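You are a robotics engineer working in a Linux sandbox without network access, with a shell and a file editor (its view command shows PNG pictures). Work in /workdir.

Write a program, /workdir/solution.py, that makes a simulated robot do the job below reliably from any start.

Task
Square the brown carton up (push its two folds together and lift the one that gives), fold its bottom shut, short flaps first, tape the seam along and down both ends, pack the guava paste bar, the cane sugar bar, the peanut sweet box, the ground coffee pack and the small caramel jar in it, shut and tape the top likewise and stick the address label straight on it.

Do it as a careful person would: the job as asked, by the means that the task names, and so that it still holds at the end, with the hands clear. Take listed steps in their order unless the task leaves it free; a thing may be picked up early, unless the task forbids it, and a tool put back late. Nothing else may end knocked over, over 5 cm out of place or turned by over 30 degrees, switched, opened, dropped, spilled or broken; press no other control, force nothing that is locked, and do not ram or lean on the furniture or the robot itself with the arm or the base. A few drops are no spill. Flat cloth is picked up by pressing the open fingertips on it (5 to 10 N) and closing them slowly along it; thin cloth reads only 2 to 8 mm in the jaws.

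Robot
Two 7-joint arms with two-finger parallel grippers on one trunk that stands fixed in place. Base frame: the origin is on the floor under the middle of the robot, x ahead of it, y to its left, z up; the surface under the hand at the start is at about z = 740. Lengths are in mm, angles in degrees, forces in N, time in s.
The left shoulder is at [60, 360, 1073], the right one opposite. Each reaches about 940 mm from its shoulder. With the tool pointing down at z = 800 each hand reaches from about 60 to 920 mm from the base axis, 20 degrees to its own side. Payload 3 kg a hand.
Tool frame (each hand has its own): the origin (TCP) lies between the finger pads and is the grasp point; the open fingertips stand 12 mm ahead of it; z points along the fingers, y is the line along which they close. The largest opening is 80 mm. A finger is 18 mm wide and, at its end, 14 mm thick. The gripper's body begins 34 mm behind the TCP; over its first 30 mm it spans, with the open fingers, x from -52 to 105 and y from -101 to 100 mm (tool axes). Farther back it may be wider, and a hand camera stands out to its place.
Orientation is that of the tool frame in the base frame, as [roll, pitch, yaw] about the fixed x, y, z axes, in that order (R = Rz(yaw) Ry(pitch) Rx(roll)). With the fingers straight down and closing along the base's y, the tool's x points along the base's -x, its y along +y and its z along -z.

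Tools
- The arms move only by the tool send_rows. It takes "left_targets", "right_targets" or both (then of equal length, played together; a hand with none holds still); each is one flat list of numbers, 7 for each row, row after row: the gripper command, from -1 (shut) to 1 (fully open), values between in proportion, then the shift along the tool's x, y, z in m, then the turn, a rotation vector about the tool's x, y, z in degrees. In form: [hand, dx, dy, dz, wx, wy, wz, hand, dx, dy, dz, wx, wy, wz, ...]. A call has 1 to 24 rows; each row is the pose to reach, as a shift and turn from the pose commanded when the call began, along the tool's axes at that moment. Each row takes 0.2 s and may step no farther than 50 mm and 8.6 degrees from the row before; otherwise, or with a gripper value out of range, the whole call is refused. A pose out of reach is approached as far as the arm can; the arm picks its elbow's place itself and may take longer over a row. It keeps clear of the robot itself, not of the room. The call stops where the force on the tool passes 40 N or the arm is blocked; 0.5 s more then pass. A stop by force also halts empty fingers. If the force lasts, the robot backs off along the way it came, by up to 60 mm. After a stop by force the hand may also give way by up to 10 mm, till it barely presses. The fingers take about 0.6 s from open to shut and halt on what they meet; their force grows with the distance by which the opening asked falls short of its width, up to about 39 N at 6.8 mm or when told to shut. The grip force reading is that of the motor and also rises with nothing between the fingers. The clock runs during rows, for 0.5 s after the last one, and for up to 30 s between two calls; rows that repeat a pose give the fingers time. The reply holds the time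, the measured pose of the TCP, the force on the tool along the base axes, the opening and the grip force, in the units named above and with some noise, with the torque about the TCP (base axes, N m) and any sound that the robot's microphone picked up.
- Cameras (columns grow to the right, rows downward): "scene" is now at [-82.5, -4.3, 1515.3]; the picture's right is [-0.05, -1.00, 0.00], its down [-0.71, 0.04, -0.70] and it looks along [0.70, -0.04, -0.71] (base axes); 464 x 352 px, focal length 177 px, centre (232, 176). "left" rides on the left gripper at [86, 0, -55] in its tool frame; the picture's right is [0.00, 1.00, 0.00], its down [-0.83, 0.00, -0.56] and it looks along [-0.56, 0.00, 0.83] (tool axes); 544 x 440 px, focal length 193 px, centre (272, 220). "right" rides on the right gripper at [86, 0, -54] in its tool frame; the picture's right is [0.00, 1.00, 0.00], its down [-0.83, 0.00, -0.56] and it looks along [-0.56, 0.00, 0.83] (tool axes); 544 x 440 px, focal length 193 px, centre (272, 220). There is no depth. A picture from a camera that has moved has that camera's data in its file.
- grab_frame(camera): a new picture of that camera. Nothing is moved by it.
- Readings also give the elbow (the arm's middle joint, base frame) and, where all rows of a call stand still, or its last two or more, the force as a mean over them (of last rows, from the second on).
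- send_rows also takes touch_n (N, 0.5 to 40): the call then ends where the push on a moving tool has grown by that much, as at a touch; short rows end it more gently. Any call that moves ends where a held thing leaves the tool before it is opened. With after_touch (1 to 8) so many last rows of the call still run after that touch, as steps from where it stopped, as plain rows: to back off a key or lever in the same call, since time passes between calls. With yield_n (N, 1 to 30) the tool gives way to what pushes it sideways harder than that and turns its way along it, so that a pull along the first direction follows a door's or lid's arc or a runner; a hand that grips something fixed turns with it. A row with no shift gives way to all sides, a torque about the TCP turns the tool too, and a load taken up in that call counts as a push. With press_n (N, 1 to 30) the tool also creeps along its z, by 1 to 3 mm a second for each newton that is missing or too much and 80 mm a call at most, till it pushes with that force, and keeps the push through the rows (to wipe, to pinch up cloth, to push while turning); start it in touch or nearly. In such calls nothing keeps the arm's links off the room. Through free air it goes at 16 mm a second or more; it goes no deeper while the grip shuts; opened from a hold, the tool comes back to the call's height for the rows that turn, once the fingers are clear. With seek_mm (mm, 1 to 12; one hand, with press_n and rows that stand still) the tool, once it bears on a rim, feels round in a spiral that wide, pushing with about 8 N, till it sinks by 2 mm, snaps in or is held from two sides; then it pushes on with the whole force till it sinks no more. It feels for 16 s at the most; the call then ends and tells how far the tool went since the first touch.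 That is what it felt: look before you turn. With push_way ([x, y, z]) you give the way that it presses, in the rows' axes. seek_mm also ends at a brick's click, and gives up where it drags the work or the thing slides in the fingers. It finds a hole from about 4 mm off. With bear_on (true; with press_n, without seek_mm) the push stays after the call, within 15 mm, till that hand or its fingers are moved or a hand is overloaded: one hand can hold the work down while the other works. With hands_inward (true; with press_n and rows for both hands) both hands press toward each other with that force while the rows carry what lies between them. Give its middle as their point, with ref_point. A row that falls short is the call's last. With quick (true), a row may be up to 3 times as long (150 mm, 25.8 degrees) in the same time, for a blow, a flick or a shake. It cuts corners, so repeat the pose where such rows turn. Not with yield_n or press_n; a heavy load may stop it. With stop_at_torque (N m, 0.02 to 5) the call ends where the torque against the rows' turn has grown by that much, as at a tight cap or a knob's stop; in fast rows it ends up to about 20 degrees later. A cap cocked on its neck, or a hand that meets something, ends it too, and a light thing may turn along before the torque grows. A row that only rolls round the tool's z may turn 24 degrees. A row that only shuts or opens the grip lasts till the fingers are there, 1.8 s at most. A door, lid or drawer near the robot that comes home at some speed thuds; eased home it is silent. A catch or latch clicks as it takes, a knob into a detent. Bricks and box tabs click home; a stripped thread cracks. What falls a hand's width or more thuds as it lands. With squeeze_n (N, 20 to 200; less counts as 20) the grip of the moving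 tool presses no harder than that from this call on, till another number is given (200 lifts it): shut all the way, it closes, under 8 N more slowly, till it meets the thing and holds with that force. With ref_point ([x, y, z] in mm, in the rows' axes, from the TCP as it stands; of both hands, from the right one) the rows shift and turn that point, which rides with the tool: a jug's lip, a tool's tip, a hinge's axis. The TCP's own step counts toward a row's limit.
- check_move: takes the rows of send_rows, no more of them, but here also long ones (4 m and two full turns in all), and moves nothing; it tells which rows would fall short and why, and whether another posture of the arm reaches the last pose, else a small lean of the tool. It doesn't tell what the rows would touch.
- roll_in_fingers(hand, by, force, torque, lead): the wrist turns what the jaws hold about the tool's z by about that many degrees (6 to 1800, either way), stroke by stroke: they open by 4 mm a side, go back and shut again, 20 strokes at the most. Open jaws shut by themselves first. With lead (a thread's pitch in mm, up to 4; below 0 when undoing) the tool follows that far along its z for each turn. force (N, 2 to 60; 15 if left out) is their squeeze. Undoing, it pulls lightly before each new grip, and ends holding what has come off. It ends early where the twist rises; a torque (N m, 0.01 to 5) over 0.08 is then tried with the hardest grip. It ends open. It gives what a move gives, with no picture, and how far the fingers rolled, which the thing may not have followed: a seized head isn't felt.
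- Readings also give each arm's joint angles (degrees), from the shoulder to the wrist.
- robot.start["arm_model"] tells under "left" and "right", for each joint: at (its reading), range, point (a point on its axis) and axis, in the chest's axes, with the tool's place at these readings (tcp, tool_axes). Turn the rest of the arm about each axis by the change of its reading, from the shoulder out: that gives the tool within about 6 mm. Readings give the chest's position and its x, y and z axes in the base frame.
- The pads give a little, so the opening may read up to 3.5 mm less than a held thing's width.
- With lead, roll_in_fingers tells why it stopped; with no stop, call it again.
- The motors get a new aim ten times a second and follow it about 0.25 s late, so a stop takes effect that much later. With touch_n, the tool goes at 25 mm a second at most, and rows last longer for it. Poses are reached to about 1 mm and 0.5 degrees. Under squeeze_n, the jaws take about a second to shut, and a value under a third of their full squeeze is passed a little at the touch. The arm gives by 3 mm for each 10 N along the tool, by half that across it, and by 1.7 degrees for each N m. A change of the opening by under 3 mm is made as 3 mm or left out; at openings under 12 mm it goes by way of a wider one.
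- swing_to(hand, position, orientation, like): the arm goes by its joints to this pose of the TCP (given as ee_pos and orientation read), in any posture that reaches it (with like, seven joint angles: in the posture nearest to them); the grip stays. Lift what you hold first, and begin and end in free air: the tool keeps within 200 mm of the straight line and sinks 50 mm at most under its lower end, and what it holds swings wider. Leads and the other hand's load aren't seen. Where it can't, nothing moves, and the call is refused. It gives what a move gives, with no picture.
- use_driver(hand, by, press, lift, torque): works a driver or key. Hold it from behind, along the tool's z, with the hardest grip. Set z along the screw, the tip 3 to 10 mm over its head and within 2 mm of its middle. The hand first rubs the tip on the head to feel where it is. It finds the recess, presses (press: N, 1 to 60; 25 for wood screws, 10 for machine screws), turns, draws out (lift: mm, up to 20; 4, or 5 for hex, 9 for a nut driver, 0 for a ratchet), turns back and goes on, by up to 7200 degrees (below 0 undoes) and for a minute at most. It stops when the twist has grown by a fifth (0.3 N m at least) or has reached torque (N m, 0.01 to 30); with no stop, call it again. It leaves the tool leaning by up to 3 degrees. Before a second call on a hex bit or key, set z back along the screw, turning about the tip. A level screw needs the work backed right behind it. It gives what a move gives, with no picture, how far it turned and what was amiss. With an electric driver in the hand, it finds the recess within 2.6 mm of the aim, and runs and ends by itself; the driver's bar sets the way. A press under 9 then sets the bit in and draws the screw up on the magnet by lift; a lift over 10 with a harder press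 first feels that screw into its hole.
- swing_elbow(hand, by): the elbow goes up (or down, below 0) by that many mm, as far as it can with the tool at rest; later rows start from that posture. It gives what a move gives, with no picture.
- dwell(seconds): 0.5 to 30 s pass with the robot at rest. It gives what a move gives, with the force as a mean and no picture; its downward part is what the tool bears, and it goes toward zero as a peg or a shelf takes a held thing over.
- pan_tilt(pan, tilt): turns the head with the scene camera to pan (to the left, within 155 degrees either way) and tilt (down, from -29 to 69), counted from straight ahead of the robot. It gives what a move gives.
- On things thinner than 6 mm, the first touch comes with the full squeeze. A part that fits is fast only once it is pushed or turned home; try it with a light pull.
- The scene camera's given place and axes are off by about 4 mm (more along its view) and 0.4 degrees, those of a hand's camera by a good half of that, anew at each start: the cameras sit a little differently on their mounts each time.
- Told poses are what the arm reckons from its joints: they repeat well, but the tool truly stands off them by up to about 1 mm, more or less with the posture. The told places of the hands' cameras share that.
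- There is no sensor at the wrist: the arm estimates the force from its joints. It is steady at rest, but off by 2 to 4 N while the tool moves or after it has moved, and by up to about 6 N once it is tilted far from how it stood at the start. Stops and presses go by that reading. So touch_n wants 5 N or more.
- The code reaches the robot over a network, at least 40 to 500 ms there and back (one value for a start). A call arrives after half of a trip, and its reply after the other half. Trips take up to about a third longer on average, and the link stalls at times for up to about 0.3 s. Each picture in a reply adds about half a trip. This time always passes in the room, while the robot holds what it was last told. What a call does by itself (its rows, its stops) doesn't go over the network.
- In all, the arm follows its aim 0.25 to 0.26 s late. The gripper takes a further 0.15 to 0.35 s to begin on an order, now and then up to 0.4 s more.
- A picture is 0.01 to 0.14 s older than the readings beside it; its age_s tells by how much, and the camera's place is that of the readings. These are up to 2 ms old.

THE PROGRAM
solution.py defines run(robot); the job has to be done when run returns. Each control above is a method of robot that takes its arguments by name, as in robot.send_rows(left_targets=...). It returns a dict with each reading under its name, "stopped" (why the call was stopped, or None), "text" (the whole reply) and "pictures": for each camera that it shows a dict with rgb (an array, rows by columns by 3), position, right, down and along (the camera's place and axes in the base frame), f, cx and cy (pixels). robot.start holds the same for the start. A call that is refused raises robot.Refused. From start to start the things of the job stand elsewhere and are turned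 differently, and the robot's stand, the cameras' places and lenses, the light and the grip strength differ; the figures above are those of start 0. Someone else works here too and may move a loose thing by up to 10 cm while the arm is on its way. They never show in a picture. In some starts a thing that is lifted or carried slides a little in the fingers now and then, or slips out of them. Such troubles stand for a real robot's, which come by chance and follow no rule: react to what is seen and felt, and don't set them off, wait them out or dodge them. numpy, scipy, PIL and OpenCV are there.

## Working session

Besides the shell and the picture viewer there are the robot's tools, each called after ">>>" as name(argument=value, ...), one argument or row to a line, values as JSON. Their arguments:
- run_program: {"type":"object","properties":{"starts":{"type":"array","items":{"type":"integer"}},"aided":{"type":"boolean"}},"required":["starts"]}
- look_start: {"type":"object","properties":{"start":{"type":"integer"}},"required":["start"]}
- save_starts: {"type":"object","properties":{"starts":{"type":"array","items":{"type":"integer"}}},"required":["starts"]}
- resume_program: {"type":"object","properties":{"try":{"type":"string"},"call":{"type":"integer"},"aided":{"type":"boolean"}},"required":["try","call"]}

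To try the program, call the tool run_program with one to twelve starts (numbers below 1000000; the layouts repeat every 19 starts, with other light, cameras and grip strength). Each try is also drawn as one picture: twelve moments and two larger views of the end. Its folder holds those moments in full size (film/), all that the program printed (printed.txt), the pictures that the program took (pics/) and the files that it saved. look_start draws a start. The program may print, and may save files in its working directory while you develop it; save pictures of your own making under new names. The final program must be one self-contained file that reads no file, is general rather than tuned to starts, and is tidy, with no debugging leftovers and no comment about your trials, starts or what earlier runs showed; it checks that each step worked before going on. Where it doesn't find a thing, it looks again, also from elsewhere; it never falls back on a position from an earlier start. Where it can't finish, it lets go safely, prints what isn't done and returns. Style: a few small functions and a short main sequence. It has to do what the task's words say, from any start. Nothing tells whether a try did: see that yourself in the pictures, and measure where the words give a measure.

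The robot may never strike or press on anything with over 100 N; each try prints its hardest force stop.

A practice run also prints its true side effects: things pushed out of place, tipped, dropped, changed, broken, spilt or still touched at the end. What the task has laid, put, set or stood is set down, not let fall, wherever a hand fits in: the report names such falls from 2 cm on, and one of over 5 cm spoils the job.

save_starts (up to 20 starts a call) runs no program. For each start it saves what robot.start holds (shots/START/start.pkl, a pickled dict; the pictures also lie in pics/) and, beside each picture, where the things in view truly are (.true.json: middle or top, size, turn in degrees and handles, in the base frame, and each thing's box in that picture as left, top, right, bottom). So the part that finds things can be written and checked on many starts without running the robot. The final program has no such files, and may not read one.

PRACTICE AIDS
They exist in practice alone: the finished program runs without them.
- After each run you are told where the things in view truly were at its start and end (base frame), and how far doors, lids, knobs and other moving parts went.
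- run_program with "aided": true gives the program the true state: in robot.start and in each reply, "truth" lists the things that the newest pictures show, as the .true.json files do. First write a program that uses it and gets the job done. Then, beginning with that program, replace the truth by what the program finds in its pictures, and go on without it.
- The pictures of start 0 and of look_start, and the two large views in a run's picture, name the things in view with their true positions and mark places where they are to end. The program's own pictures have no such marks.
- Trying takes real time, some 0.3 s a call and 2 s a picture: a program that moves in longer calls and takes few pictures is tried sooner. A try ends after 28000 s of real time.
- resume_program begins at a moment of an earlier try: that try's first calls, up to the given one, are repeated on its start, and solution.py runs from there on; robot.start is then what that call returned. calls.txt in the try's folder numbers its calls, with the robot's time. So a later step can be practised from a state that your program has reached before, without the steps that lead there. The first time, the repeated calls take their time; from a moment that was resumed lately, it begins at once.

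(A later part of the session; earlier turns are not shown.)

```bash
cd /workdir/dev; cat p/g_*.py; cat p/k_*.py
```

```text
# ---------------------------------------------------------------- the tape

GRIP, NOSE = 50.0, 233.0
GUN_TO_TOOL = down(X, 26)


def span(point):
    """The level distance from the right shoulder."""
    return np.linalg.norm((point - SHOULDERS["right"])[:2])


def gun_grasp(gun):
    """So pitched that the handle's end rests against the hand and the gun cannot swivel."""
    return gun.at(GRIP, 0, 29), turn(Z, gun.yaw) @ GUN_TO_TOOL, 40


def gun_stand(bench, obstacles, form=GUN_ON_PLATE):
    """The gun by its place, moved and turned just as far as the hand and the arm need to take it."""
    gun = bench.gun_place or bench.things[GUN]
    options = [replace(gun, x=gun.x + dx, y=gun.y + dy, yaw=gun.yaw - turned, form=form)
               for dx, dy, turned in product((0, 40, -40), (0, *range(10, 60, 5), *range(-120, 121, 20)), (0, 12))]

    def clearance(option):
        return min(bench.grasp_room("right", gun_grasp(option), obstacles),
                   gap(np.vstack([skin(b, 30) for b in option.body()]), obstacles) + 12)

    return roomiest(sorted(options, key=gun.distance), clearance, 12)


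def hold_gun(bench, grasp, leeway=4):
    bench.take("right", bench.approach("right", GUN, grasp), 22, leeway)
    bench.gun_place = bench.gun_place or bench.things[GUN]


def shift_gun(bench, goal):
    """Take the gun's handle from above in any way that there is room for, and bring the gun to a goal."""
    def grasp(gun, roll, along, twist, pitch):
        height = gun.form.coloured[0].middle[2] + 16 - (pitch + abs(roll)) / 3
        return gun.at(along, 0, height), down(heading(gun.yaw + twist), pitch, roll), 40 + abs(roll) / 2

    def clearance(style):
        return min(bench.grasp_room("right", way, bench.around(GUN)) for way in (grasp(gun, *style), grasp(goal, 0, *style[1:])))

    gun = bench.things[GUN]
    grips = (GRIP, 20, -20) if gun.form is GUN_ON_PLATE else (38, 10)
    styles = list(product((0, 15, -15, 28, -28), grips, (0, 180), (0, 20, -15, 35)))
    style = roomiest(styles, clearance, 9)
    if arm_room("right", grasp(gun, *style), bench.carton.blocks()) < 2:
        aside = work_spot(bench)
        shift_carton(bench, aside["x"], aside["y"] + 110, aside["yaw"])
        bench.measure_carton()
        style = roomiest(styles, clearance, 9)
    hold_gun(bench, lambda gun: grasp(gun, *style), 4 + abs(style[0]) / 2)
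    p, R, _ = grasp(goal, 0, *style[1:])
    if style[0] or goal.distance(bench.things[GUN]) > 70 or cs(goal.yaw - bench.things[GUN].yaw)[0] < 0.9:
        bench.shift("right", 110 * Z, step=12)
        bench.carry("right", p + 110 * Z, R)
        bench.lower("right", p)
    else:
        bench.move(right=(p + Z, R), step=8, swivel=2)
    bench.grip("right", 40)
    bench.shift("right", 150 * Z)
    bench.things[GUN] = goal


def turn_gun_over(bench):
    """Lift the upset gun by its handle's end until it hangs, and lay it down on its other side."""
    def grasp(gun, twist, pitch):
        return gun.at(-40, 0, 24), down(heading(gun.yaw + twist), pitch), 40

    def clearance(style):
        return bench.grasp_room("right", grasp(bench.things[GUN], *style), bench.around(GUN))

    styles = list(product((0, 180), (0, 20, -10)))
    if max(map(clearance, styles)) < 2:
        shift_gun(bench, gun_stand(bench, bench.around(GUN), GUN_UPSET))
    twist, pitch = roomiest(styles, clearance, 6)
    hold_gun(bench, lambda gun: grasp(gun, twist, pitch))
    p, ahead, stand = bench.aim["right"][0], heading(bench.things[GUN].yaw), gun_stand(bench, bench.around(GUN))
    bench.move(right=[(p + 200 * (1 - c) * ahead + 300 * s * Z,) for c, s in map(cs, range(10, 81, 10))], step=20)
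    camera = -heading(stand.yaw + twist)
    bench.carry("right", stand.at(110, 0, 340), down(camera))
    bench.move(right=[(stand.at(280 - 320 * s, 0, 287 * c + 29 * s + 2), down(camera, -48 * c * cs(twist)[0]))
                      for c, s in map(cs, range(0, 91, 6))], step=15, swivel=4)
    bench.grip("right", 40)
    bench.shift("right", 150 * Z)


def draw_gun_near(bench, by):
    """Draw the gun toward the robot with the fingertips on its roll."""
    body, R = bench.things[GUN].body(), down(X, 8)
    points, p = np.vstack([skin(b, 30) for b in body]), body[1].middle + (-25, 0, 52)
    shift = roomiest([vec(-by, y, 0) for y in (0, 40, -40, 80, -80)],
                     lambda option: gap(points + option, bench.around(GUN)), 10)
    bench.swing("right", *lifted((p, R)))
    bench.move(right=[(p + 30 * Z, R, 0), (p,)], step=15)
    bench.press("right", 15, -Z)
    bench.rub("right", shift, 15, -Z, step=10)
    bench.shift("right", 150 * Z)


def tip_gun_back(bench):
    """Push the roll of the gun that stands on its edge until it tips onto its plate."""
    gun = bench.things[GUN]
    way = gun.at(130, -65, 100), down(heading(gun.yaw - 90)), 0
    high, hover, *_ = grasp_ways(way)
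    bench.swing("right", *high, bench.linkage["right"].posture(grasp_ways(way))[0])
    bench.move(right=[(*hover, 0), way], step=20)
    bench.move(right=(gun.at(130, 45, 100),), step=5)
    bench.shift("right", 150 * Z)


def find_gun(bench):
    bench.find(GUN)
    if bench.things[GUN].form is GUN_ON_EDGE:
        tip_gun_back(bench)
        bench.find(GUN)
    roll, handle = (span(bench.things[GUN].at(along, 0, 0)) for along in (130, 0))
    if handle > 800 and roll < min(handle + 60, 880):
        draw_gun_near(bench, handle - 750)
        bench.find(GUN)
    if bench.things[GUN].form is GUN_UPSET:
        turn_gun_over(bench)
        bench.find(GUN)
    require(bench.things[GUN].form is GUN_ON_PLATE, "the gun does not lie on its plate")
    return bench.things[GUN]


def lay_out_for_taping(bench):
    """See that gun and carton lie where both arms can work."""
    gun, stand = find_gun(bench), gun_stand(bench, bench.obstacles(GUN))
    if gun.distance(stand) > 80 or bench.grasp_room("right", gun_grasp(gun), bench.around(GUN)) < 7:
        shift_gun(bench, gun_stand(bench, bench.around(GUN)))
    carton, spot = bench.carton, work_spot(bench)
    if (np.hypot(carton.x - spot["x"], (carton.y - spot["y"]) / 2) > 18 or abs(carton.yaw - spot["yaw"]) > 5
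            or span(carton.at(END + 196, 0, 0)) > 853):
        shift_carton(bench, **spot)
        bench.measure_carton()


def take_gun(bench):
    hold_gun(bench, gun_grasp)
    bench.shift("right", 30 * Z, step=8)
    bench.shift("right", 90 * Z)


def put_gun_down(bench, gun):
    p, R, _ = gun_grasp(gun)
    bench.move(right=[(vec(*p[:2], bench.carton.at(0, 0, 70)[2]), R), (p + 40 * Z,)])
    bench.lower("right", p - Z)
    require(bench.pose("right")[0][2] < p[2] + 12, "the gun does not get down to the table")
    bench.grip("right", 40)
    bench.shift("right", 230 * Z)
    bench.things[GUN] = gun


def hold_down(bench, u, w, R, height):
    """Keep the long flaps, and the carton with them, down with the left fingertips."""
    carton = bench.carton
    bench.move(left=[(carton.at(u, 150, height + 45), R, 80), (carton.at(u, w, height + 45),), (carton.at(u, w, height),)])
    bench.move(left=(carton.at(u, w, 20),), step=8)
    bench.press("left", 28, -Z, rows=10, bear_on=True)


def release(bench):
    bench.shift("left", 36 * Z, step=6)
    bench.move(left=(bench.carton.at(-70, 170, 120),))


class Roller:
    """Leads the gun's roller to places (u, z, slant). At slant 0 the gun points down, at 90 back along the seam."""

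    def __init__(self, bench):
        self.bench, self.carton, self.offset = bench, bench.carton, vec(NOSE - GRIP, -31, 0)

    def way(self, u, z, slant):
        c, s = cs(slant)
        gun = frame(-self.carton.w, -s * self.carton.u - c * Z)
        return self.carton.at(u, 0, z) - gun @ self.offset, gun @ GUN_TO_TOOL, 0

    def place(self):
        p, R = self.bench.pose("right")
        return p + R @ GUN_TO_TOOL.T @ self.offset - self.carton.at(0, 0, 0)

    def go(self, *places, step=6, **options):
        return self.bench.move(right=[self.way(*place) for place in places], step=step, **options)

    def feel_wall(self, *place):
        require(self.go(place, step=4, touch_n=5), "the roller finds no wall")
        return self.place() @ self.carton.u

    def feel_top(self):
        """Set the roller down on the top, which tells how much farther than thought it stands from the hand."""
        self.bench.press("right", 10, -Z, rows=7)
        farther = self.place()[2] - 15.5
        self.offset[0] += farther
        return farther

    def along_top(self, u):
        self.bench.rub("right", (self.way(u, 0, -4)[0] - self.bench.aim["right"][0]) * (1, 1, 0), 10, -Z, step=7)
        require(self.bench.width("right") < 25, "the roller has caught")


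def bring_gun_round(bench, p, R):
    """Turn the gun while it lies level and low, and only then roll it up: it would tumble far if it fell on its nose."""
    carton = bench.carton
    beside = vec(*carton.at(260, -160, 0)[:2], TABLE + 150)
    bench.move(right=[(beside,), *((beside, turn(Z, yaw) @ GUN_TO_TOOL) for yaw in (-80, carton.yaw - 115)),
                      (vec(*p[:2], TABLE + 210), R)])
    bench.elbow("right", bench.last["right_elbow"][2] - 45)


def tape_far_end(bench, roller):
    """Roll up the far wall and hop onto the top. Gives where the roller meets that wall."""
    carton = bench.carton
    low = max(-46, TABLE + 64 - RIMS[carton.stance])
    bring_gun_round(bench, *roller.way(175, low, 60)[:2])
    hold_down(bench, -70, 0, down(-carton.u, -10), 75)
    roller.go((175, low, 60), (168, low, 60), step=20)
    bench.sounds.clear()
    for depth in (5.5, 8):
        wall = roller.feel_wall(114, low, 60)
        roller.go(*[(wall - depth, low, 60)] * 2, (wall - depth, -18, 65), (wall - depth, 1, 68))
        if "rip" in bench.sounds:
            break
        roller.go((wall + 12, 1, 68), (wall + 12, low, 60))
    require("rip" in bench.sounds, "the tape has not taken hold")
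    roller.go((wall + 2, 2, 68), (wall + 1, 15, 50), (wall - 7, 26, 25), step=12)
    bench.elbow("right", 1110)
    roller.go((wall - 15, 26, 10), step=12)
    bench.elbow("right", 1110)
    roller.go((54 + 0.4 * wall, 26, -4), (54 + 0.4 * wall, 22, -4), step=12)
    return wall - cs(60)[1] * roller.feel_top()


def tape_seam(bench, roller, wall):
    """Roll along the seam. Half way, the left hand gives way and holds the carton at its side instead."""
    carton = bench.carton
    roller.along_top(25)
    release(bench)
    hold_down(bench, -30, 68, down(carton.w, -47), 35)
    roller.along_top(wall + 19)


def tape_near_end(bench, roller, wall):
    """Hop round the edge, roll down the near wall and tip the blade into the tape."""
    carton = bench.carton
    roller.go((wall + 15, 19, -4), (wall - 1, 17, -35), (wall - 9, 6, -58), (wall - 9, -3, -80), step=12)
    roller.go(*[(wall + 9, -3, -80)] * 3, (wall + 9, -41, -80), step=4)
    bench.sounds.clear()
    roller.go((wall + 5, -41, -55), (wall + 4, -41, -43))
    for depth in range(7, 24, 4):
        if "snap" not in bench.sounds:
            roller.go((wall + depth, -41, -43))
    roller.go((wall - 15, -41, -55))
    bench.move(right=[roller.way(wall - 20, 50, -70), (carton.at(-130, -130, 100), turn(Z, carton.yaw) @ GUN_TO_TOOL)])
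    release(bench)


def taped(views, carton, u, z):
    """The share of these places along the seam that some view shows in a deeper colour than the card beside them."""
    points = np.array([[carton.at(*place) for place in np.broadcast(u, w, z)] for w in (-10, 10, -48, 48)])
    depths = [view.sample(view.tints[..., 0] + view.tints[..., 1], points) for view in views]
    return np.any([depth[:2].min(0) > depth[2:].max(0) + 0.1 for depth in depths], axis=0).mean()


def check_tape(bench):
    """Look from all four sides, since the tape's gloss hides it from some."""
    carton = bench.measure_carton(near=90, far=90, left=90, right=90)
    views = [bench.view(hand) for hand in SIDES]
    for hand, side in SIDES.items():
        bench.swing(hand, carton.at(-side * 130, 0, 100), down(-side * carton.u, -5))
        views.append(bench.view(hand))
        require(taped(views[-1:], carton, -side * (END + 2), steps(-14, -34, 2)) > 0.8, "an end is not taped")
    require(taped(views, carton, steps(-108, 108, 6), 3) > 0.94, "the seam is not taped")


def tape_shut(bench):
    lay_out_for_taping(bench)
    bench.swing("left", bench.carton.at(-70, 150, 170), down(-bench.carton.u, -10))
    take_gun(bench)
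    roller = Roller(bench)
    wall = tape_far_end(bench, roller) - 2 * END - 27
    tape_seam(bench, roller, wall)
    tape_near_end(bench, roller, wall)
    stand = gun_stand(bench, bench.around(GUN))
    try:
        put_gun_down(bench, stand)
    except Failed:
        let_go(bench)
        attempt(bench, "put the gun down", partial(return_gun, goal=stand))
    check_tape(bench)


def return_gun(bench, goal=None):
    """Bring the gun back to its place if it has strayed or fallen."""
    gun, goal = find_gun(bench), goal or bench.gun_place
    if bench.fallen or max(np.linalg.norm(goal.at(along, 0, 0) - gun.at(along, 0, 0)) for along in (0, 130)) > 30:
        shift_gun(bench, goal)


# ---------------------------------------------------------------- the job

def survey(bench):
    bench.park()
    bench.find_flat_carton()
    bench.find(GUN, LABEL)
    bench.find(*GOODS)


def let_go(bench):
    """Put what a hand still holds back where it was taken, and bring both hands up and away."""
    for hand in ("right", "left"):
        p, R = bench.pose(hand)
        bench.aim[hand] = (p, R, bench.aim[hand][2])
        holds = bench.aim[hand][2] == 0 and bench.width(hand) > 15
        if not holds:
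            bench.grip(hand, max(bench.aim[hand][2], 30))
        with suppress(Failed):
            bench.shift(hand, 40 * Z, step=6)
        bench.withdraw(hand)
        if holds:
            p, R, opening = bench.taken
            bench.carry(hand, *lifted(bench.taken, 1080))
            bench.move(**{hand: (p + 30 * Z,)})
            bench.lower(hand, p)
            bench.grip(hand, opening)
            bench.shift(hand, 230 * Z)
        bench.park(hand)


def attempt(bench, title, step):
    """Do a step, and after trouble look at the carton afresh and do it again. True once it is done."""
    for tries in range(8):
        try:
            if tries:
                let_go(bench)
                if bench.carton and bench.carton.stance != "lying":
                    bench.measure_carton(turns=(-25, 25, -50, 50))
            step(bench)
            return True
        except (Failed, bench.robot.Refused) as trouble:
            print(f"Trouble at '{title}': {trouble}")
    return False


STEPS = [("find the things", survey), ("make room", make_room),
         ("square the carton up", square_up), ("stand it bottom up", stand_up),
         ("spread the long bottom flaps", spread_long_flaps), ("fold the short bottom flaps", shut_short_flaps),
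         ("fold the long bottom flaps", shut_long_flaps), ("tape the bottom", tape_shut),
         ("turn the carton over", turn_over), ("set it straight", move_to_work_spot),
         ("spread the long top flaps", spread_long_flaps), ("spread the short top flaps", spread_short_flaps),
         *((f"pack the {name}", partial(pack, name=name)) for name in SLOTS),
         ("fold the short top flaps", shut_short_flaps), ("fold the long top flaps", shut_long_flaps),
         ("tape the top", tape_shut), ("lay the label on it", place_label), ("press the label on", press_label_on),
         ("put the gun back", return_gun), ("clear the hands", Bench.park)]


def run(robot):
    bench = Bench(robot)
    for number, (title, step) in enumerate(STEPS):
        if not attempt(bench, title, step):
            print("Not done: " + "; ".join(title for title, _ in STEPS[number:-1]))
            attempt(bench, "let go", let_go)
            return
```

```bash
cd /workdir/dev; cat p/d_*.py; cat p/f_*.py; cat p/j_*.py
```

```text
# ---------------------------------------------------------------- finding things

# Where to look from (y toward the hand's own side), and how far to tilt the hand.
LOOKOUTS = ((620, 330, 1100, 0), (700, 480, 1060, 0), (800, 260, 1100, 12), (560, 100, 1200, 0))


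def fit_thing(view, name, guess):
    return fit([view], name, guess, x=8, y=8, yaw=0 if name == JAR else 6)


def spot(view, name, hidden):
    """The thing as it lies in a view, in the form that accounts for most of its colour, or None."""
    def best(form):
        found, tried = [(1.15, None)], []
        while len(found) < 4 and found[-1][0] < 1.45:
            guess, score = search(view, name, form, yaws, hidden + tried, view.picture["position"][0] + 440)
            thing, share = fit_thing(view, name, guess)
            likely = score > 0.35 and share > 0.65 and view.shows(name, thing.blocks())
            found.append((likely * (score + share), thing))
            tried += guess.blocks()
        return max(found, key=lambda result: result[0])[1]

    yaws = {JAR: [0], LABEL: range(-60, 61, 10), GUN: range(-180, 180, 10)}.get(name, range(-90, 90, 10))
    return max(filter(None, map(best, FORMS[name])), key=partial(view.covered, name), default=None)


def lifted(way, height=960):
    """A way point above a grasp, high enough to clear the flaps and near enough to be reached."""
    (x, y, z), R, *_ = way
    return vec(min(x, 800), y, max(z, height)), R


def grasp_ways(way):
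    """From high above to the grasp, and up again."""
    p, R, _ = way
    return [(p - 130 * R[:, 2] + 90 * Z, R), (p - 130 * R[:, 2], R), (p, R), (p + 40 * Z, R), lifted(way)]


def arm_room(hand, way, obstacles):
    """How far the hand, on its way in to a grasp, and the bulge on the forearm's left side keep from obstacles."""
    p, R, opening = way
    ahead = unit((p - SHOULDERS[hand]) * (1, 1, 0))
    bulge = p - 207 * R[:, 2] - 88 * ahead + 80 * np.cross(Z, ahead)
    return min(room([(p - back * R[:, 2], R, opening) for back in (0, 60, 130)], obstacles),
               gap(bulge[None], obstacles) - 55)


class Bench(Arms):
    """The arms, with what their cameras have found on the table."""

    def __init__(self, robot):
        super().__init__(robot)
        self.things, self.carton, self.gun_place, self.taken = {}, None, None, None

    def view(self, hand):
        return View(self.robot.grab_frame(camera=hand)["pictures"][hand])

    def lookouts(self, *hands):
        """Views of the table from one place after another."""
        for x, y, z, tilt in LOOKOUTS:
            for hand in hands:
                place = vec(x, SIDES[hand] * max(y, 200 * (len(hands) - 1)), z)
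                if np.linalg.norm(self.aim[hand][0] - place) > 5:
                    self.swing(hand, place, down(-X, -tilt))
            yield [self.view(hand) for hand in hands]

    def obstacles(self, *but):
        return [b for name, thing in self.things.items() if name not in but for b in thing.body()]

    def find(self, *names):
        """Look for things that lie on one side of the table."""
        missing = list(names)
        for (view,) in self.lookouts("left" if names[0] in GOODS else "right"):
            for name in list(missing):
                thing = spot(view, name, self.carton.blocks() + self.obstacles(*missing))
                if thing:
                    self.things[name] = thing
                    missing.remove(name)
            if not missing:
                return
        raise Failed("not to be seen: " + ", ".join(missing))

    def around(self, name):
        return self.obstacles(name) + self.carton.blocks()

    def grasp_room(self, hand, way, obstacles, ease=2.0):
        """The room that the arm has at a grasp, or its joints (at ease mm a degree) where that is less."""
        free = arm_room(hand, way, [*obstacles, TABLE_TOP])
        if free < -10:
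            return free - 50
        margin = self.linkage[hand].posture(grasp_ways(way))[1] - 5
        return min(free, 2 * margin, ease * margin)

    def approach(self, hand, name, grasp, like=None):
        """Hover before a thing, seeing that it still lies there. Gives the way point that grasps it."""
        for _ in range(4):
            before = self.things[name]
            way = grasp(before)
            high, hover, *_ = grasp_ways(way)
            self.swing(hand, *high, like or self.linkage[hand].posture(grasp_ways(way))[0])
            self.move(**{hand: (*hover, way[2])})
            self.things[name], share = fit_thing(self.view(hand), name, before)
            if share < 0.72:
                self.shift(hand, 90 * Z)
                self.find(name)
            elif before.distance(self.things[name]) < 12:
                return grasp(self.things[name])
        raise Failed(f"the {name} does not stay in its place")

    def take(self, hand, way, width, leeway=4):
        """Move in, shut the fingers and see that something of that width is between them."""
        p, R, opening = way
        self.move(**{hand: (p - 40 * R[:, 2], R, opening)})
        require(not self.move(**{hand: way}, step=5, touch_n=14), "something is in the way of the fingers")
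        self.grip(hand, 0)
        if abs(self.width(hand) + 1 - width) > leeway:
            self.grip(hand, opening)
            raise Failed("the fingers have missed")
        self.taken, self.fallen = way, False

    def find_flat_carton(self):
        for views in self.lookouts(*SIDES):
            guess = max((search(view, "card", Form(bar(272, 412, 12)), range(-30, 31, 10)) for view in views),
                        key=lambda result: result[1])[0]
            self.carton, share = fit(views, "card", Carton(guess.x, guess.y, guess.yaw, "lying", 2), x=16, y=16, yaw=6)
            if share > 0.9:
                return self.carton
        raise Failed("the carton is not to be seen")

    def measure_carton(self, turns=(), **expected):
        """Look at the carton from both sides, allowing that it has turned or that a flap has stayed behind."""
        before, pose = self.carton, dict(x=12, y=12, yaw=6, corner=8)
        bends = {} if before.stance == "lying" else dict(near=16, far=16, left=16, right=16)
        for height in (1190, 1250):
            for hand, side in SIDES.items():
                self.swing(hand, vec(600, before.y + 220 * side, height), down(side * Y, -22))
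            views = [self.view(hand) for hand in SIDES]
            guess = fit(views, "card", replace(before, **expected), **pose)[0] if expected else before
            turned = [replace(guess, yaw=guess.yaw + angle) for angle in turns]
            stayed = [replace(guess, **{flap: getattr(before, flap)}) for flap in expected
                      if expected[flap] * getattr(before, flap) < -100]
            seen, share = fit(views, "card", guess, *turned, *stayed, **pose, **bends)
            if share > 0.88:
                self.carton = seen
                return seen
        raise Failed("the carton does not look as it should")


# ---------------------------------------------------------------- the flaps

def on_flap(carton, hand, kind, angle, lean=0.0, radius=66.0, face=1):
    """Fingertips on the outer (1) or inner (-1) face of the long or short flap on that hand's side."""
    if kind == "long":
        out, hinge = SIDES[hand] * carton.w, carton.at(0, 0, 0) + SIDES[hand] * carton.across
    else:
        out, hinge = -SIDES[hand] * carton.u, carton.at(-SIDES[hand] * END, 0, -CARD)
    (c, s), R = cs(angle), down(out, -lean)
    normal = face * (c * out + s * Z)
    return hinge + radius * (c * Z - s * out) + (2 + 9 * abs(normal @ R[:, 0])) * normal - 12 * R[:, 2], R, 50


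def spread(bench, kind):
    """Bend a pair of upright flaps outward so far that they stay there."""
    carton = bench.carton
    skew = 0.1 * (kind == "long")  # the left hand's camera needs more room

    def inside(angle):
        lean = np.interp(angle, (-40, 0), (0, 12))
        return {hand: on_flap(carton, hand, kind, angle * (1 + skew * side), lean, face=-1)
                for hand, side in SIDES.items()}

    first = 10 + np.clip(max((carton.left, carton.right) if kind == "long" else (carton.near, carton.far)), 2, 12)
    for hand, (p, R, _) in inside(first).items():
        bench.swing(hand, p + vec(0, 60 * SIDES[hand], 130), R)
    bench.move(**in_turn(above_by(inside(first), 70), *map(inside, steps(first, -102, 6))))
    clear = {hand: (p + vec(-40, 0, 125),) for hand, (p, _, _) in inside(-40).items()}
    bench.move(**in_turn(*map(inside, (-80, -60, -40)), clear))


def fold_short_flaps(bench):
    """Fold both short flaps in together, past shut, since they spring back half of the way."""
    carton = bench.carton

    def outside(angle):
        lean = np.interp(angle, (0, 60, 105, 135), (0, 12, 15, 2))
        radius = np.interp(angle, (-60, 0, 90, 135), (79, 68, 58, 50))
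        return {hand: on_flap(carton, hand, "short", angle, lean, radius) for hand in SIDES}

    first = min(carton.near, carton.far, 0) - 14
    reach = END + 26 + FLAP * cs(first + 104)[0]
    for hand, (p, R, _) in outside(first).items():
        beside = vec(*carton.at(-SIDES[hand] * reach, 0, 0)[:2], p[2])
        bench.swing(hand, beside + 125 * Z, R)
        bench.move(**{hand: (beside, R, 50)})
    bench.move(**in_turn(*map(outside, steps(first, 105, 5))))
    bench.move(**in_turn(*map(outside, steps(109, 127, 4))), touch_n=12)
    bench.move(**in_turn(*map(outside, range(105, 40, -10)), above_by(outside(45), 60)))
    bench.move(left=(carton.at(-120, 100, 170),), right=(carton.at(120, -150, 170),))


def fold_long_flaps(bench):
    """Hold the short flaps flat with the left fingertips and fold the long flaps over them."""
    carton = bench.carton

    def outside(hand, angle):
        lean, radius = np.interp(angle, (-60, 0, 60), (10, 25, 38)), np.interp(angle, (-60, -20, 10, 60), (66, 74, 74, 52))
        return on_flap(carton, hand, "long", angle, lean, radius)

    def fold(hand):
        beside = carton.at(0, 190 * SIDES[hand], 20)
        bench.move(**{hand: [(beside + 110 * Z, *outside(hand, -70)[1:]), (beside,)]})
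        for first, last in ((-70, 16), (22, 52), (58, 93)):
            require(np.linalg.norm(bench.force(hand)) < 20, "a long flap jams")
            bench.move(**{**bench.aim, hand: [outside(hand, angle) for angle in steps(first, last, 5)]})

    bench.swing("left", carton.at(0, 100, 170), down(carton.w, -8))
    bench.swing("right", carton.at(0, -190, 170), outside("right", -70)[1])
    bench.move(left=[(carton.at(0, 64, 130), None, 80), (carton.at(0, 64, 65),)])
    bench.move(left=(carton.at(0, 64, 5),), step=8)
    fold("right")
    bench.move(left=[(carton.at(0, 64, 70),), (carton.at(0, 100, 130),)])
    fold("left")
    bench.move(**{hand: [*(outside(hand, angle) for angle in range(80, 10, -10)),
                         (carton.at(-30, 130 * side, 170), down(side * carton.w))] for hand, side in SIDES.items()})


def spread_long_flaps(bench):
    spread(bench, "long")
    carton = bench.measure_carton(left=-50, right=-50)
    require(max(carton.left, carton.right) < -30, "the long flaps do not stay spread")


def spread_short_flaps(bench):
    spread(bench, "short")
    carton = bench.measure_carton(near=-50, far=-50)
    require(max(carton.near, carton.far) < -30, "the short flaps do not stay spread")


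def shut_short_flaps(bench):
    if bench.carton.stance == "upright":
        bench.measure_carton()
    fold_short_flaps(bench)
    carton = bench.measure_carton(near=64, far=64)
    require(min(carton.near, carton.far) > 40, "the short flaps do not stay in")


def shut_long_flaps(bench):
    fold_long_flaps(bench)
    carton = bench.measure_carton(near=75, far=75, left=45, right=45)
    require(min(carton.left, carton.right) > 25, "the long flaps do not stay in")


# ---------------------------------------------------------------- the label

BESIDE_SEAM = -42.0


def along_label(way, slope, aside):
    """Pointing along a level direction and down by slope, one finger above the other, the wrist swung aside."""
    c, s = cs(slope)
    return frame(c * way - s * Z, np.cross(Z, way)) @ turn(Y, aside)


def take_label(bench):
    """Pinch the end that overhangs the feeder and peel the label off. Gives how far the wrist is aside."""
    bench.park("left")
    bench.find(LABEL)
    label = bench.things[LABEL]
    aside = np.interp(label.yaw - bearing(label.at(0, 0, 0) - SHOULDERS["right"]), (-10, 46), (48, 16))
    p, R, opening = bench.approach("right", LABEL, lambda label: (
        label.at(-49, 0, 86), along_label(heading(label.yaw), 40, aside), 30), [-25, 20, 0, 115, 80, 55, -14])
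    back = -37 * heading(bench.things[LABEL].yaw)
    bench.move(right=[(p + back + 60 * Z, R), (p + back,)])
    bench.move(right=(p,), step=8)
    bench.move(right=[(p + 9 * Z, R, 0)] * 6)
    bench.shift("right", 18 * Z, step=6)
    bench.move(right=[(p + 0.2 * back + 77 * Z,), (p + back + 140 * Z,)], step=9)
    bench.shift("right", 100 * Z)
    return aside


def lay_label(bench, aside):
    """Touch down the label's free end and lay it about that end.

    The hand then comes upright and holds it down with its free finger while the finger that it sticks to opens.
    """
    carton = bench.carton

    def held(u, z, slope=55, opening=0):
        R = along_label(carton.u, slope, aside)
        return carton.at(u, BESIDE_SEAM, z) + opening / 2 * R[:, 1], R, opening

    bench.swing("right", vec(640, -300, 1080), down(-Y))
    bench.swing("right", *held(4, 200)[:2], [-5, 17, 38, 120, -100, 22, -120])
    bench.move(right=held(4, 109), step=10)
    bench.move(right=[held(7, 99), held(-21, 79), held(-36, 55), held(-39, 43)], step=5)
    bench.move(right=[held(*place) for place in np.linspace((-39, 43, 55, 14), (-33, 24, 94, 56), 13)])
    bench.press("right", 8, -Z, rows=7)
    p, R, _ = bench.aim["right"]
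    bench.move(right=[(p - back * carton.u, R, 56 + 2 * back) for back in (2, 4, 6, 8, 10, 12, 12, 12)])
    bench.move(right=held(-80, 140, 85, 80), step=10)


def label_on_top(bench):
    """The label as the right hand sees it lying on the carton, or None."""
    x, y, z = bench.carton.at(0, BESIDE_SEAM, 2)
    guess = Thing(x, y, bench.carton.yaw, Form([PAPER._replace(middle=(z - TABLE) * Z)]))
    label, share = fit_thing(bench.view("right"), LABEL, guess)
    return label if share > 0.85 else None


def place_label(bench):
    aside = take_label(bench)
    for _ in range(3):
        lay_label(bench, aside)
        if label_on_top(bench):
            return
        bench.grip("right", 0)  # its glue keeps it on the lower finger
    raise Failed("the label is not on the carton")


def press_label_on(bench):
    """Dab it all over, since rubbing would drag the carton along."""
    carton = bench.carton
    R = down(-carton.u)
    bench.swing("right", carton.at(48, BESIDE_SEAM, 140), R)
    for opening, first in ((10, 47), (44, -47)):
        for u in np.linspace(first, -first, 6):
            bench.move(right=[(carton.at(u, BESIDE_SEAM, 24), R, opening)] * 2)
            bench.press("right", 8, -Z, rows=7)
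            bench.shift("right", 12 * Z)
    bench.shift("right", 120 * Z)
    label = label_on_top(bench)
    require(label and abs(label.yaw - carton.yaw) < 6, "the label does not lie straight on the carton")
```

```bash
cd /workdir/dev; sed -n 1,60p ../runs/153_start137/log.txt | cut -c1-200; echo ...; sed -n 200,260p ../runs/153_start137/log.txt | cut -c1-200
```

```text
STEP 7 tape the bottom n=95 t=198
  96 t201 swing>arrive r[620 -331 1100] F[2 -1 3] w50.2 q[13 1 -10 113 0 66 3]
FIT 97 tape gun 0.86 628 -233 2 | err -3.5 4.0 0.2 tilt 0
FIT 97 tape gun 0.83 625 -232 2 | err -6.0 5.2 0.2 tilt 0
FIT 97 tape gun 0.83 625 -232 2 | err -6.0 5.2 0.2 tilt 0
FIT 97 tape gun 0.72 724 -213 -149 | err 93.5 23.8 -151.0 tilt 0
FIT 97 tape gun 0.61 639 -229 -174 | err 8.0 8.0 -176.5 tilt 0
FIT 97 tape gun 0.70 726 -210 -157 | err 94.5 26.8 -159.0 tilt 0
FIT 97 tape gun 0.51 803 -170 41 | err 172.0 67.0 39.2 tilt 0
  98 t207 swing>arrive r[614 -233 1006] F[2 0 2] w50.2 q[-7 2 21 131 -7 32 16]
  99 t208 approach>approach r[614 -233 916] F[1 0 3] w40.2
FIT 100 tape gun 0.91 627 -236 2 | err -4.0 0.5 0.1 tilt 0
FELT room tape g 12
  101 t210 hold_gun>take r[636 -237 829] F[2 0 3] w40.2
  102 t212 hold_gun>take r[648 -235 789] F[2 0 2] w40.2
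  103 t214 take>grip r[647 -236 790] F[4 -1 2] w21.8
  104 t216 lay_out_for_taping>shift_gun r[608 -227 790] F[2 0 2] w21.8
  105 t218 shift_gun>grip r[608 -227 791] F[2 1 0] w39.8
  106 t219 lay_out_for_taping>shift_gun r[608 -226 941] F[3 -2 1] w39.8
  107 t222 swing>arrive l[659 203 1097] F[-2 1 2] w50.0 q[-2 7 17 109 3 55 -25]
  108 t227 swing>arrive r[581 -222 976] F[3 1 2] w39.8 q[1 0 13 142 -36 17 -124]
  109 t228 approach>approach r[580 -222 887] F[3 0 0] w39.8
FIT 110 tape gun 0.93 598 -226 -10 | err 6.8 -1.5 0.2 tilt 0
FELT room tape g 13
  111 t229 hold_gun>take r[629 -231 804] F[2 0 2] w39.8
  112 t232 hold_gun>take r[648 -235 769] F[4 2 2] w39.8
  113 t234 take>grip r[648 -235 769] F[1 0 2] w21.8
  114 t235 tape_shut>take_gun r[648 -234 798] F[4 1 -3] w21.8
  115 t237 tape_shut>take_gun r[647 -235 888] F[2 1 -3] w21.8
  116 t242 tape_far_end>bring_gun_round r[740 -239 894] F[2 -1 -1] w21.8 q[9 52 2 62 -2 87 -15]
  117 t246 tape_far_end>bring_gun_round r[896 -173 950] F[3 2 1] w21.8 q[-14 72 37 49 50 57 -45]
  118 t247 bring_gun_round>elbow r[896 -173 950] F[2 0 0] w21.8 q[-25 86 71 52 8 49 -33]
  119 t250 tape_far_end>hold_down l[566 85 1003] F[-2 2 4] w80.0
  120 t252 tape_far_end>hold_down l[566 86 950] F[-2 2 8] w80.0
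  121 t254 hold_down>press l[567 85 942] F[-7 8 28] w79.2
  122 t255 tape_shut>tape_far_end r[890 -170 946] F[2 2 1] w21.8
  123 t258 g>feel_wall r[859 -146 947] F[4 1 1] w21.8 stopped in row 12 (right hand): the force on the tool changed by as much as was asked; the commanded pose now lies on the row's line, as far along
FELT feel_wall 129.4
  124 t260 tape_shut>tape_far_end r[861 -147 968] F[4 1 4] w21.8
  125 t262 tape_shut>tape_far_end r[869 -152 945] F[2 2 0] w21.8
  126 t264 g>feel_wall r[860 -145 945] F[2 2 0] w21.8 stopped in row 6 (right hand): the force on the tool changed by as much as was asked; the commanded pose now lies on the row's line, as far along 
FELT feel_wall 129.4
  127 t266 tape_shut>tape_far_end r[859 -146 968] F[4 2 4] w21.8
  128 t268 tape_shut>tape_far_end r[869 -153 946] F[2 3 1] w21.8
FAIL 7 tape the bottom Failed the tape has not taken hold @ tape_shut>tape_far_end>require
    bbf=86 btf=1 fbf=90 lbf=90 lw=90 rbf=90
PRINT Trouble at 'tape the bottom': the tape has not taken hold
  132 t271 let_go r[869 -152 985] F[2 3 0] w21.8
  133 t272 let_go>withdraw r[830 -162 1085] F[2 3 2] w21.8
  134 t276 let_go>withdraw r[621 -331 1086] F[2 1 0] w21.8
  135 t281 let_go>carry r[647 -234 1080] F[2 1 -4] w21.8
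  136 t284 let_go r[649 -233 799] F[3 2 -3] w21.8
  137 t286 let_go>lower r[647 -234 769] F[1 0 -3] w21.8
  138 t288 let_go>grip r[648 -234 770] F[3 0 2] w39.8
  139 t290 let_go r[647 -234 1000] F[3 0 2] w39.8
  140 t294 swing>arrive r[620 -330 1100] F[1 0 4] w39.8 q[-6 1 10 112 0 66 3]
  141 t296 let_go>grip l[567 85 942] F[-5 5 28] w79.6
  142 t298 let_go l[566 85 970] F[-1 2 1] w80.0
  143 t299 let_go>withdraw l[530 103 1069] F[-1 2 2] w80.0
  144 t303 let_go>withdraw l[621 330 1083] F[-2 1 4] w80.0
...
  266 t526 hold_gun>take r[630 -227 805] F[4 1 1] w40.4
  267 t528 hold_gun>take r[646 -230 770] F[4 2 0] w40.4
  268 t530 take>grip r[646 -230 770] F[2 0 2] w21.8
  269 t532 tape_shut>take_gun r[646 -230 799] F[4 2 -5] w21.8
  270 t533 tape_shut>take_gun r[646 -231 890] F[3 2 -3] w21.8
  271 t539 tape_far_end>bring_gun_round r[754 -220 895] F[0 -2 -1] w21.8 q[7 58 9 51 -8 92 -13]
  272 t542 tape_far_end>bring_gun_round r[907 -150 950] F[2 3 1] w21.8 q[-8 84 44 29 37 62 -37]
  273 t543 bring_gun_round>elbow r[907 -150 950] F[2 2 2] w21.8 q[-6 86 44 24 37 64 -36] right hand out of reach, approached as far as the arm can: row 1
  274 t546 tape_far_end>hold_down l[571 98 1002] F[-1 3 1] w79.6
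  275 t548 tape_far_end>hold_down l[570 99 951] F[0 1 11] w79.4
  276 t550 hold_down>press l[571 99 942] F[-6 4 28] w78.8
  277 t552 tape_shut>tape_far_end r[902 -147 946] F[2 2 3] w21.8
  278 t555 g>feel_wall r[871 -125 946] F[3 1 0] w21.8 heard: rip stopped in row 12 (right hand): the force on the tool changed by as much as was asked; the commanded pose now lies on the row's line, a
FELT feel_wall 130.5
  279 t557 tape_shut>tape_far_end r[874 -125 969] F[5 0 6] w21.8 heard: rip
  280 t561 tape_shut>tape_far_end r[811 -78 1105] F[2 3 -1] w21.8
  281 t563 tape_far_end>elbow r[811 -78 1106] F[3 0 1] w21.8 q[-38 84 90 87 -51 29 -8]
  282 t564 tape_shut>tape_far_end r[769 -49 1128] F[2 2 0] w21.8
  283 t566 tape_far_end>elbow r[769 -49 1128] F[3 1 1] w21.8 q[-40 83 93 94 -75 28 2]
  284 t567 tape_shut>tape_far_end r[726 -17 1134] F[4 1 0] w21.8
  285 t569 feel_top>press r[726 -17 1124] F[3 2 0] w21.8
FELT feel_top -3.8
  286 t572 along_top>rub r[661 31 1122] F[3 1 8] w21.8 heard: rip, rip
  287 t574 tape_seam>release l[570 99 965] F[-3 1 3] w79.6
  288 t576 tape_seam>release l[670 237 1045] F[-1 1 2] w79.6
  289 t580 tape_seam>hold_down l[643 129 962] F[-2 -2 5] w79.6
  290 t581 tape_seam>hold_down l[643 130 946] F[-2 2 5] w79.6
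  291 t584 hold_down>press l[646 129 943] F[-1 2 28] w79.6
  292 t588 along_top>rub r[546 116 1123] F[4 3 5] w21.8 heard: rip, rip, rip, rip
  293 t594 tape_shut>tape_near_end r[380 238 1005] F[6 6 -3] w21.8
  294 t595 tape_shut>tape_near_end r[371 246 985] F[4 5 -1] w21.8
  295 t599 tape_shut>tape_near_end r[381 236 948] F[0 9 0] w21.8 heard: rip, rip
  296 t604 tape_shut>tape_near_end r[439 195 1038] F[5 4 -2] w21.8
  297 t604 tape_shut>tape_near_end r[441 193 1039] F[3 4 -2] w21.8
  298 t605 tape_shut>tape_near_end r[443 192 1038] F[0 8 0] w21.8 heard: snap
  299 t608 tape_shut>tape_near_end r[400 223 1014] F[5 4 -2] w21.8
  300 t611 tape_shut>tape_near_end r[445 29 1027] F[3 1 -5] w21.8
  301 t613 tape_near_end>release l[644 130 968] F[0 1 4] w79.6
  302 t614 tape_near_end>release l[669 236 1047] F[-2 1 5] w79.6
  303 t619 tape_shut>put_gun_down r[680 -199 810] F[3 1 -3] w21.8
  304 t621 put_gun_down>lower r[677 -200 770] F[5 1 -1] w21.8
  305 t625 put_gun_down>grip r[676 -201 770] F[3 2 0] w39.8
  306 t627 tape_shut>put_gun_down r[676 -202 999] F[2 1 1] w39.8
  307 t629 swing>arrive l[600 277 1190] F[-1 1 2] w79.6 q[-6 -4 7 108 23 77 -94]
  308 t632 swing>arrive r[600 -163 1190] F[2 -2 4] w39.8 q[2 -2 11 106 23 72 -83]
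FIT 309 card 0.99 bottom up 632 53 -34.2 c88 flaps [90 84 84 100] | true in [633 56 921] yaw 145.0 bw [579 -12 876] bbf=90 fbf=90 ftf=2 lbf=90 lw=88 rbf=90
  313 t636 swing>arrive l[525 126 1026] F[-1 2 3] w79.6 q[25 -4 2 132 1 48 -8]
FELT taped 1.00
  315 t639 swing>arrive r[740 -20 1027] F[-1 -2 3] w39.8 q[21 48 8 53 -2 82 -119]
FELT taped 1.00
FELT taped 1.00
```

```bash
cd /workdir/dev; grep -n -E "^(END|SIDE|CARD|FLAP|RIMS)|END," p/b_*.py; grep -n -A12 "def work_spot" p/*.py
```

```text
78:END, SIDE, WALL, FLAP, CARD = 122.0, 86.5, 101.0, 85.0, 4.0
79:RIMS = {"lying": TABLE, "bottom up": TABLE + FLAP + WALL + 1, "upright": TABLE + WALL + 2}
119:        parts = [block((0, 0, 2 - depth), (2 * END, 2 * SIDE, CARD))] if self.stance == "upright" else []
122:                (SIDE * across, X, END, 0, self.left), (-SIDE * across, -X, END, 0, self.right)):
p/e_square.py:127:def work_spot(bench):
p/e_square.py-128-    """The standing carton, turned so that both arms get at its ends and placed clear of the gun."""
p/e_square.py-129-    y = max(-25, gun_stand(bench, bench.obstacles(GUN)).at(GRIP, 0, 0)[1] + 262)
p/e_square.py-130-    return dict(x=626, y=y, yaw=np.interp(y, (-30, 70), (-45, -39)))
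p/e_square.py-131-
p/e_square.py-132-
p/e_square.py-133-def stand_up(bench):
p/e_square.py-134-    """Take the lying tube by its upper bottom flap and stand it with that end up."""
p/e_square.py-135-    carton = bench.carton
p/e_square.py-136-    goal = Carton(**work_spot(bench), stance="bottom up", corner=carton.corner)
p/e_square.py-137-    p, R = carton.at(-121, -SIDE * cs(carton.corner)[0], 175), frame(carton.u, -carton.w)
p/e_square.py-138-    bench.park("left")
p/e_square.py-139-    bench.move(right=[(p + 170 * Z, down(-carton.u), 40), (p - 36 * carton.u + 120 * Z, R),
```

```bash
cd /workdir/runs; for d in 121_* 134_* 146_*; do if [ -f $d/log.txt ]; then echo -n "$d: "; grep -E "FELT feel_wall|FELT feel_top|not taken hold" $d/log.txt | grep -v "^PRINT" | awk '{ if ($1=="FAIL") printf "FAIL | "; else if ($2=="feel_top") printf "top %s | ", $3; else printf "%s ", $3 }'; echo; fi; done
```

```text
121_start114: 135.2 top -1.1 | 
121_start115: 134.4 top -3.5 | 
121_start116: 141.9 top 3.9 | 140.0 top 1.1 | 143.1 top 2.8 | 
121_start117: 136.3 top 0.8 | 135.3 top 0.3 | 
121_start118: 135.3 FAIL | 138.9 top 3.3 | 140.1 top 1.3 | 
121_start119: 131.7 top -3.7 | 
134_start132: 139.3 top -0.5 | 138.0 top -1.7 | 
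134_start133: 137.8 top 0.7 | 138.0 top 0.8 | 
134_start134: 134.3 top -1.3 | 133.2 top -1.8 | 
134_start135: 134.3 top 0.6 | 138.9 top 2.1 | 
134_start136: 137.6 top -3.3 | 135.0 top -3.9 | 
134_start137: 130.2 FAIL | 
134_start138: 138.6 top 0.6 | 139.1 top 1.1 | 
134_start139: 141.3 top 2.5 | 143.9 top 6.4 | 
134_start140: 140.9 top 2.1 | 141.2 top 2.3 | 
134_start141: 137.4 top 0.9 | 135.6 top 0.1 | 
134_start142: 140.1 top 4.2 | 136.6 top -0.3 | 
134_start143: 
146_start144: 143.3 top 2.3 | 147.5 top 7.6 | 
146_start145: 139.5 top 1.6 | 137.0 top 0.3 | 
146_start146: 132.8 top 1.4 | 139.1 top 2.8 | 
146_start147: 140.7 top 2.1 | 143.6 top 4.4 | 
146_start148: 139.0 top 5.6 | 137.4 top 3.3 | 
146_start149: 133.0 top -3.0 | 134.4 top -2.0 | 
146_start150: 138.5 top 0.8 | 139.8 top 2.2 | 
146_start151: 145.6 top 6.0 | 143.7 top 3.5 | 
146_start152: 140.9 top 1.9 | 139.5 top 1.4 | 
146_start153: 137.1 top -0.8 | 134.0 top -1.7 | 
146_start154: 129.2 top -0.3 | 137.7 top -1.6 | 
146_start155: 136.4 top 0.1 | 137.8 top 1.6 | 
```

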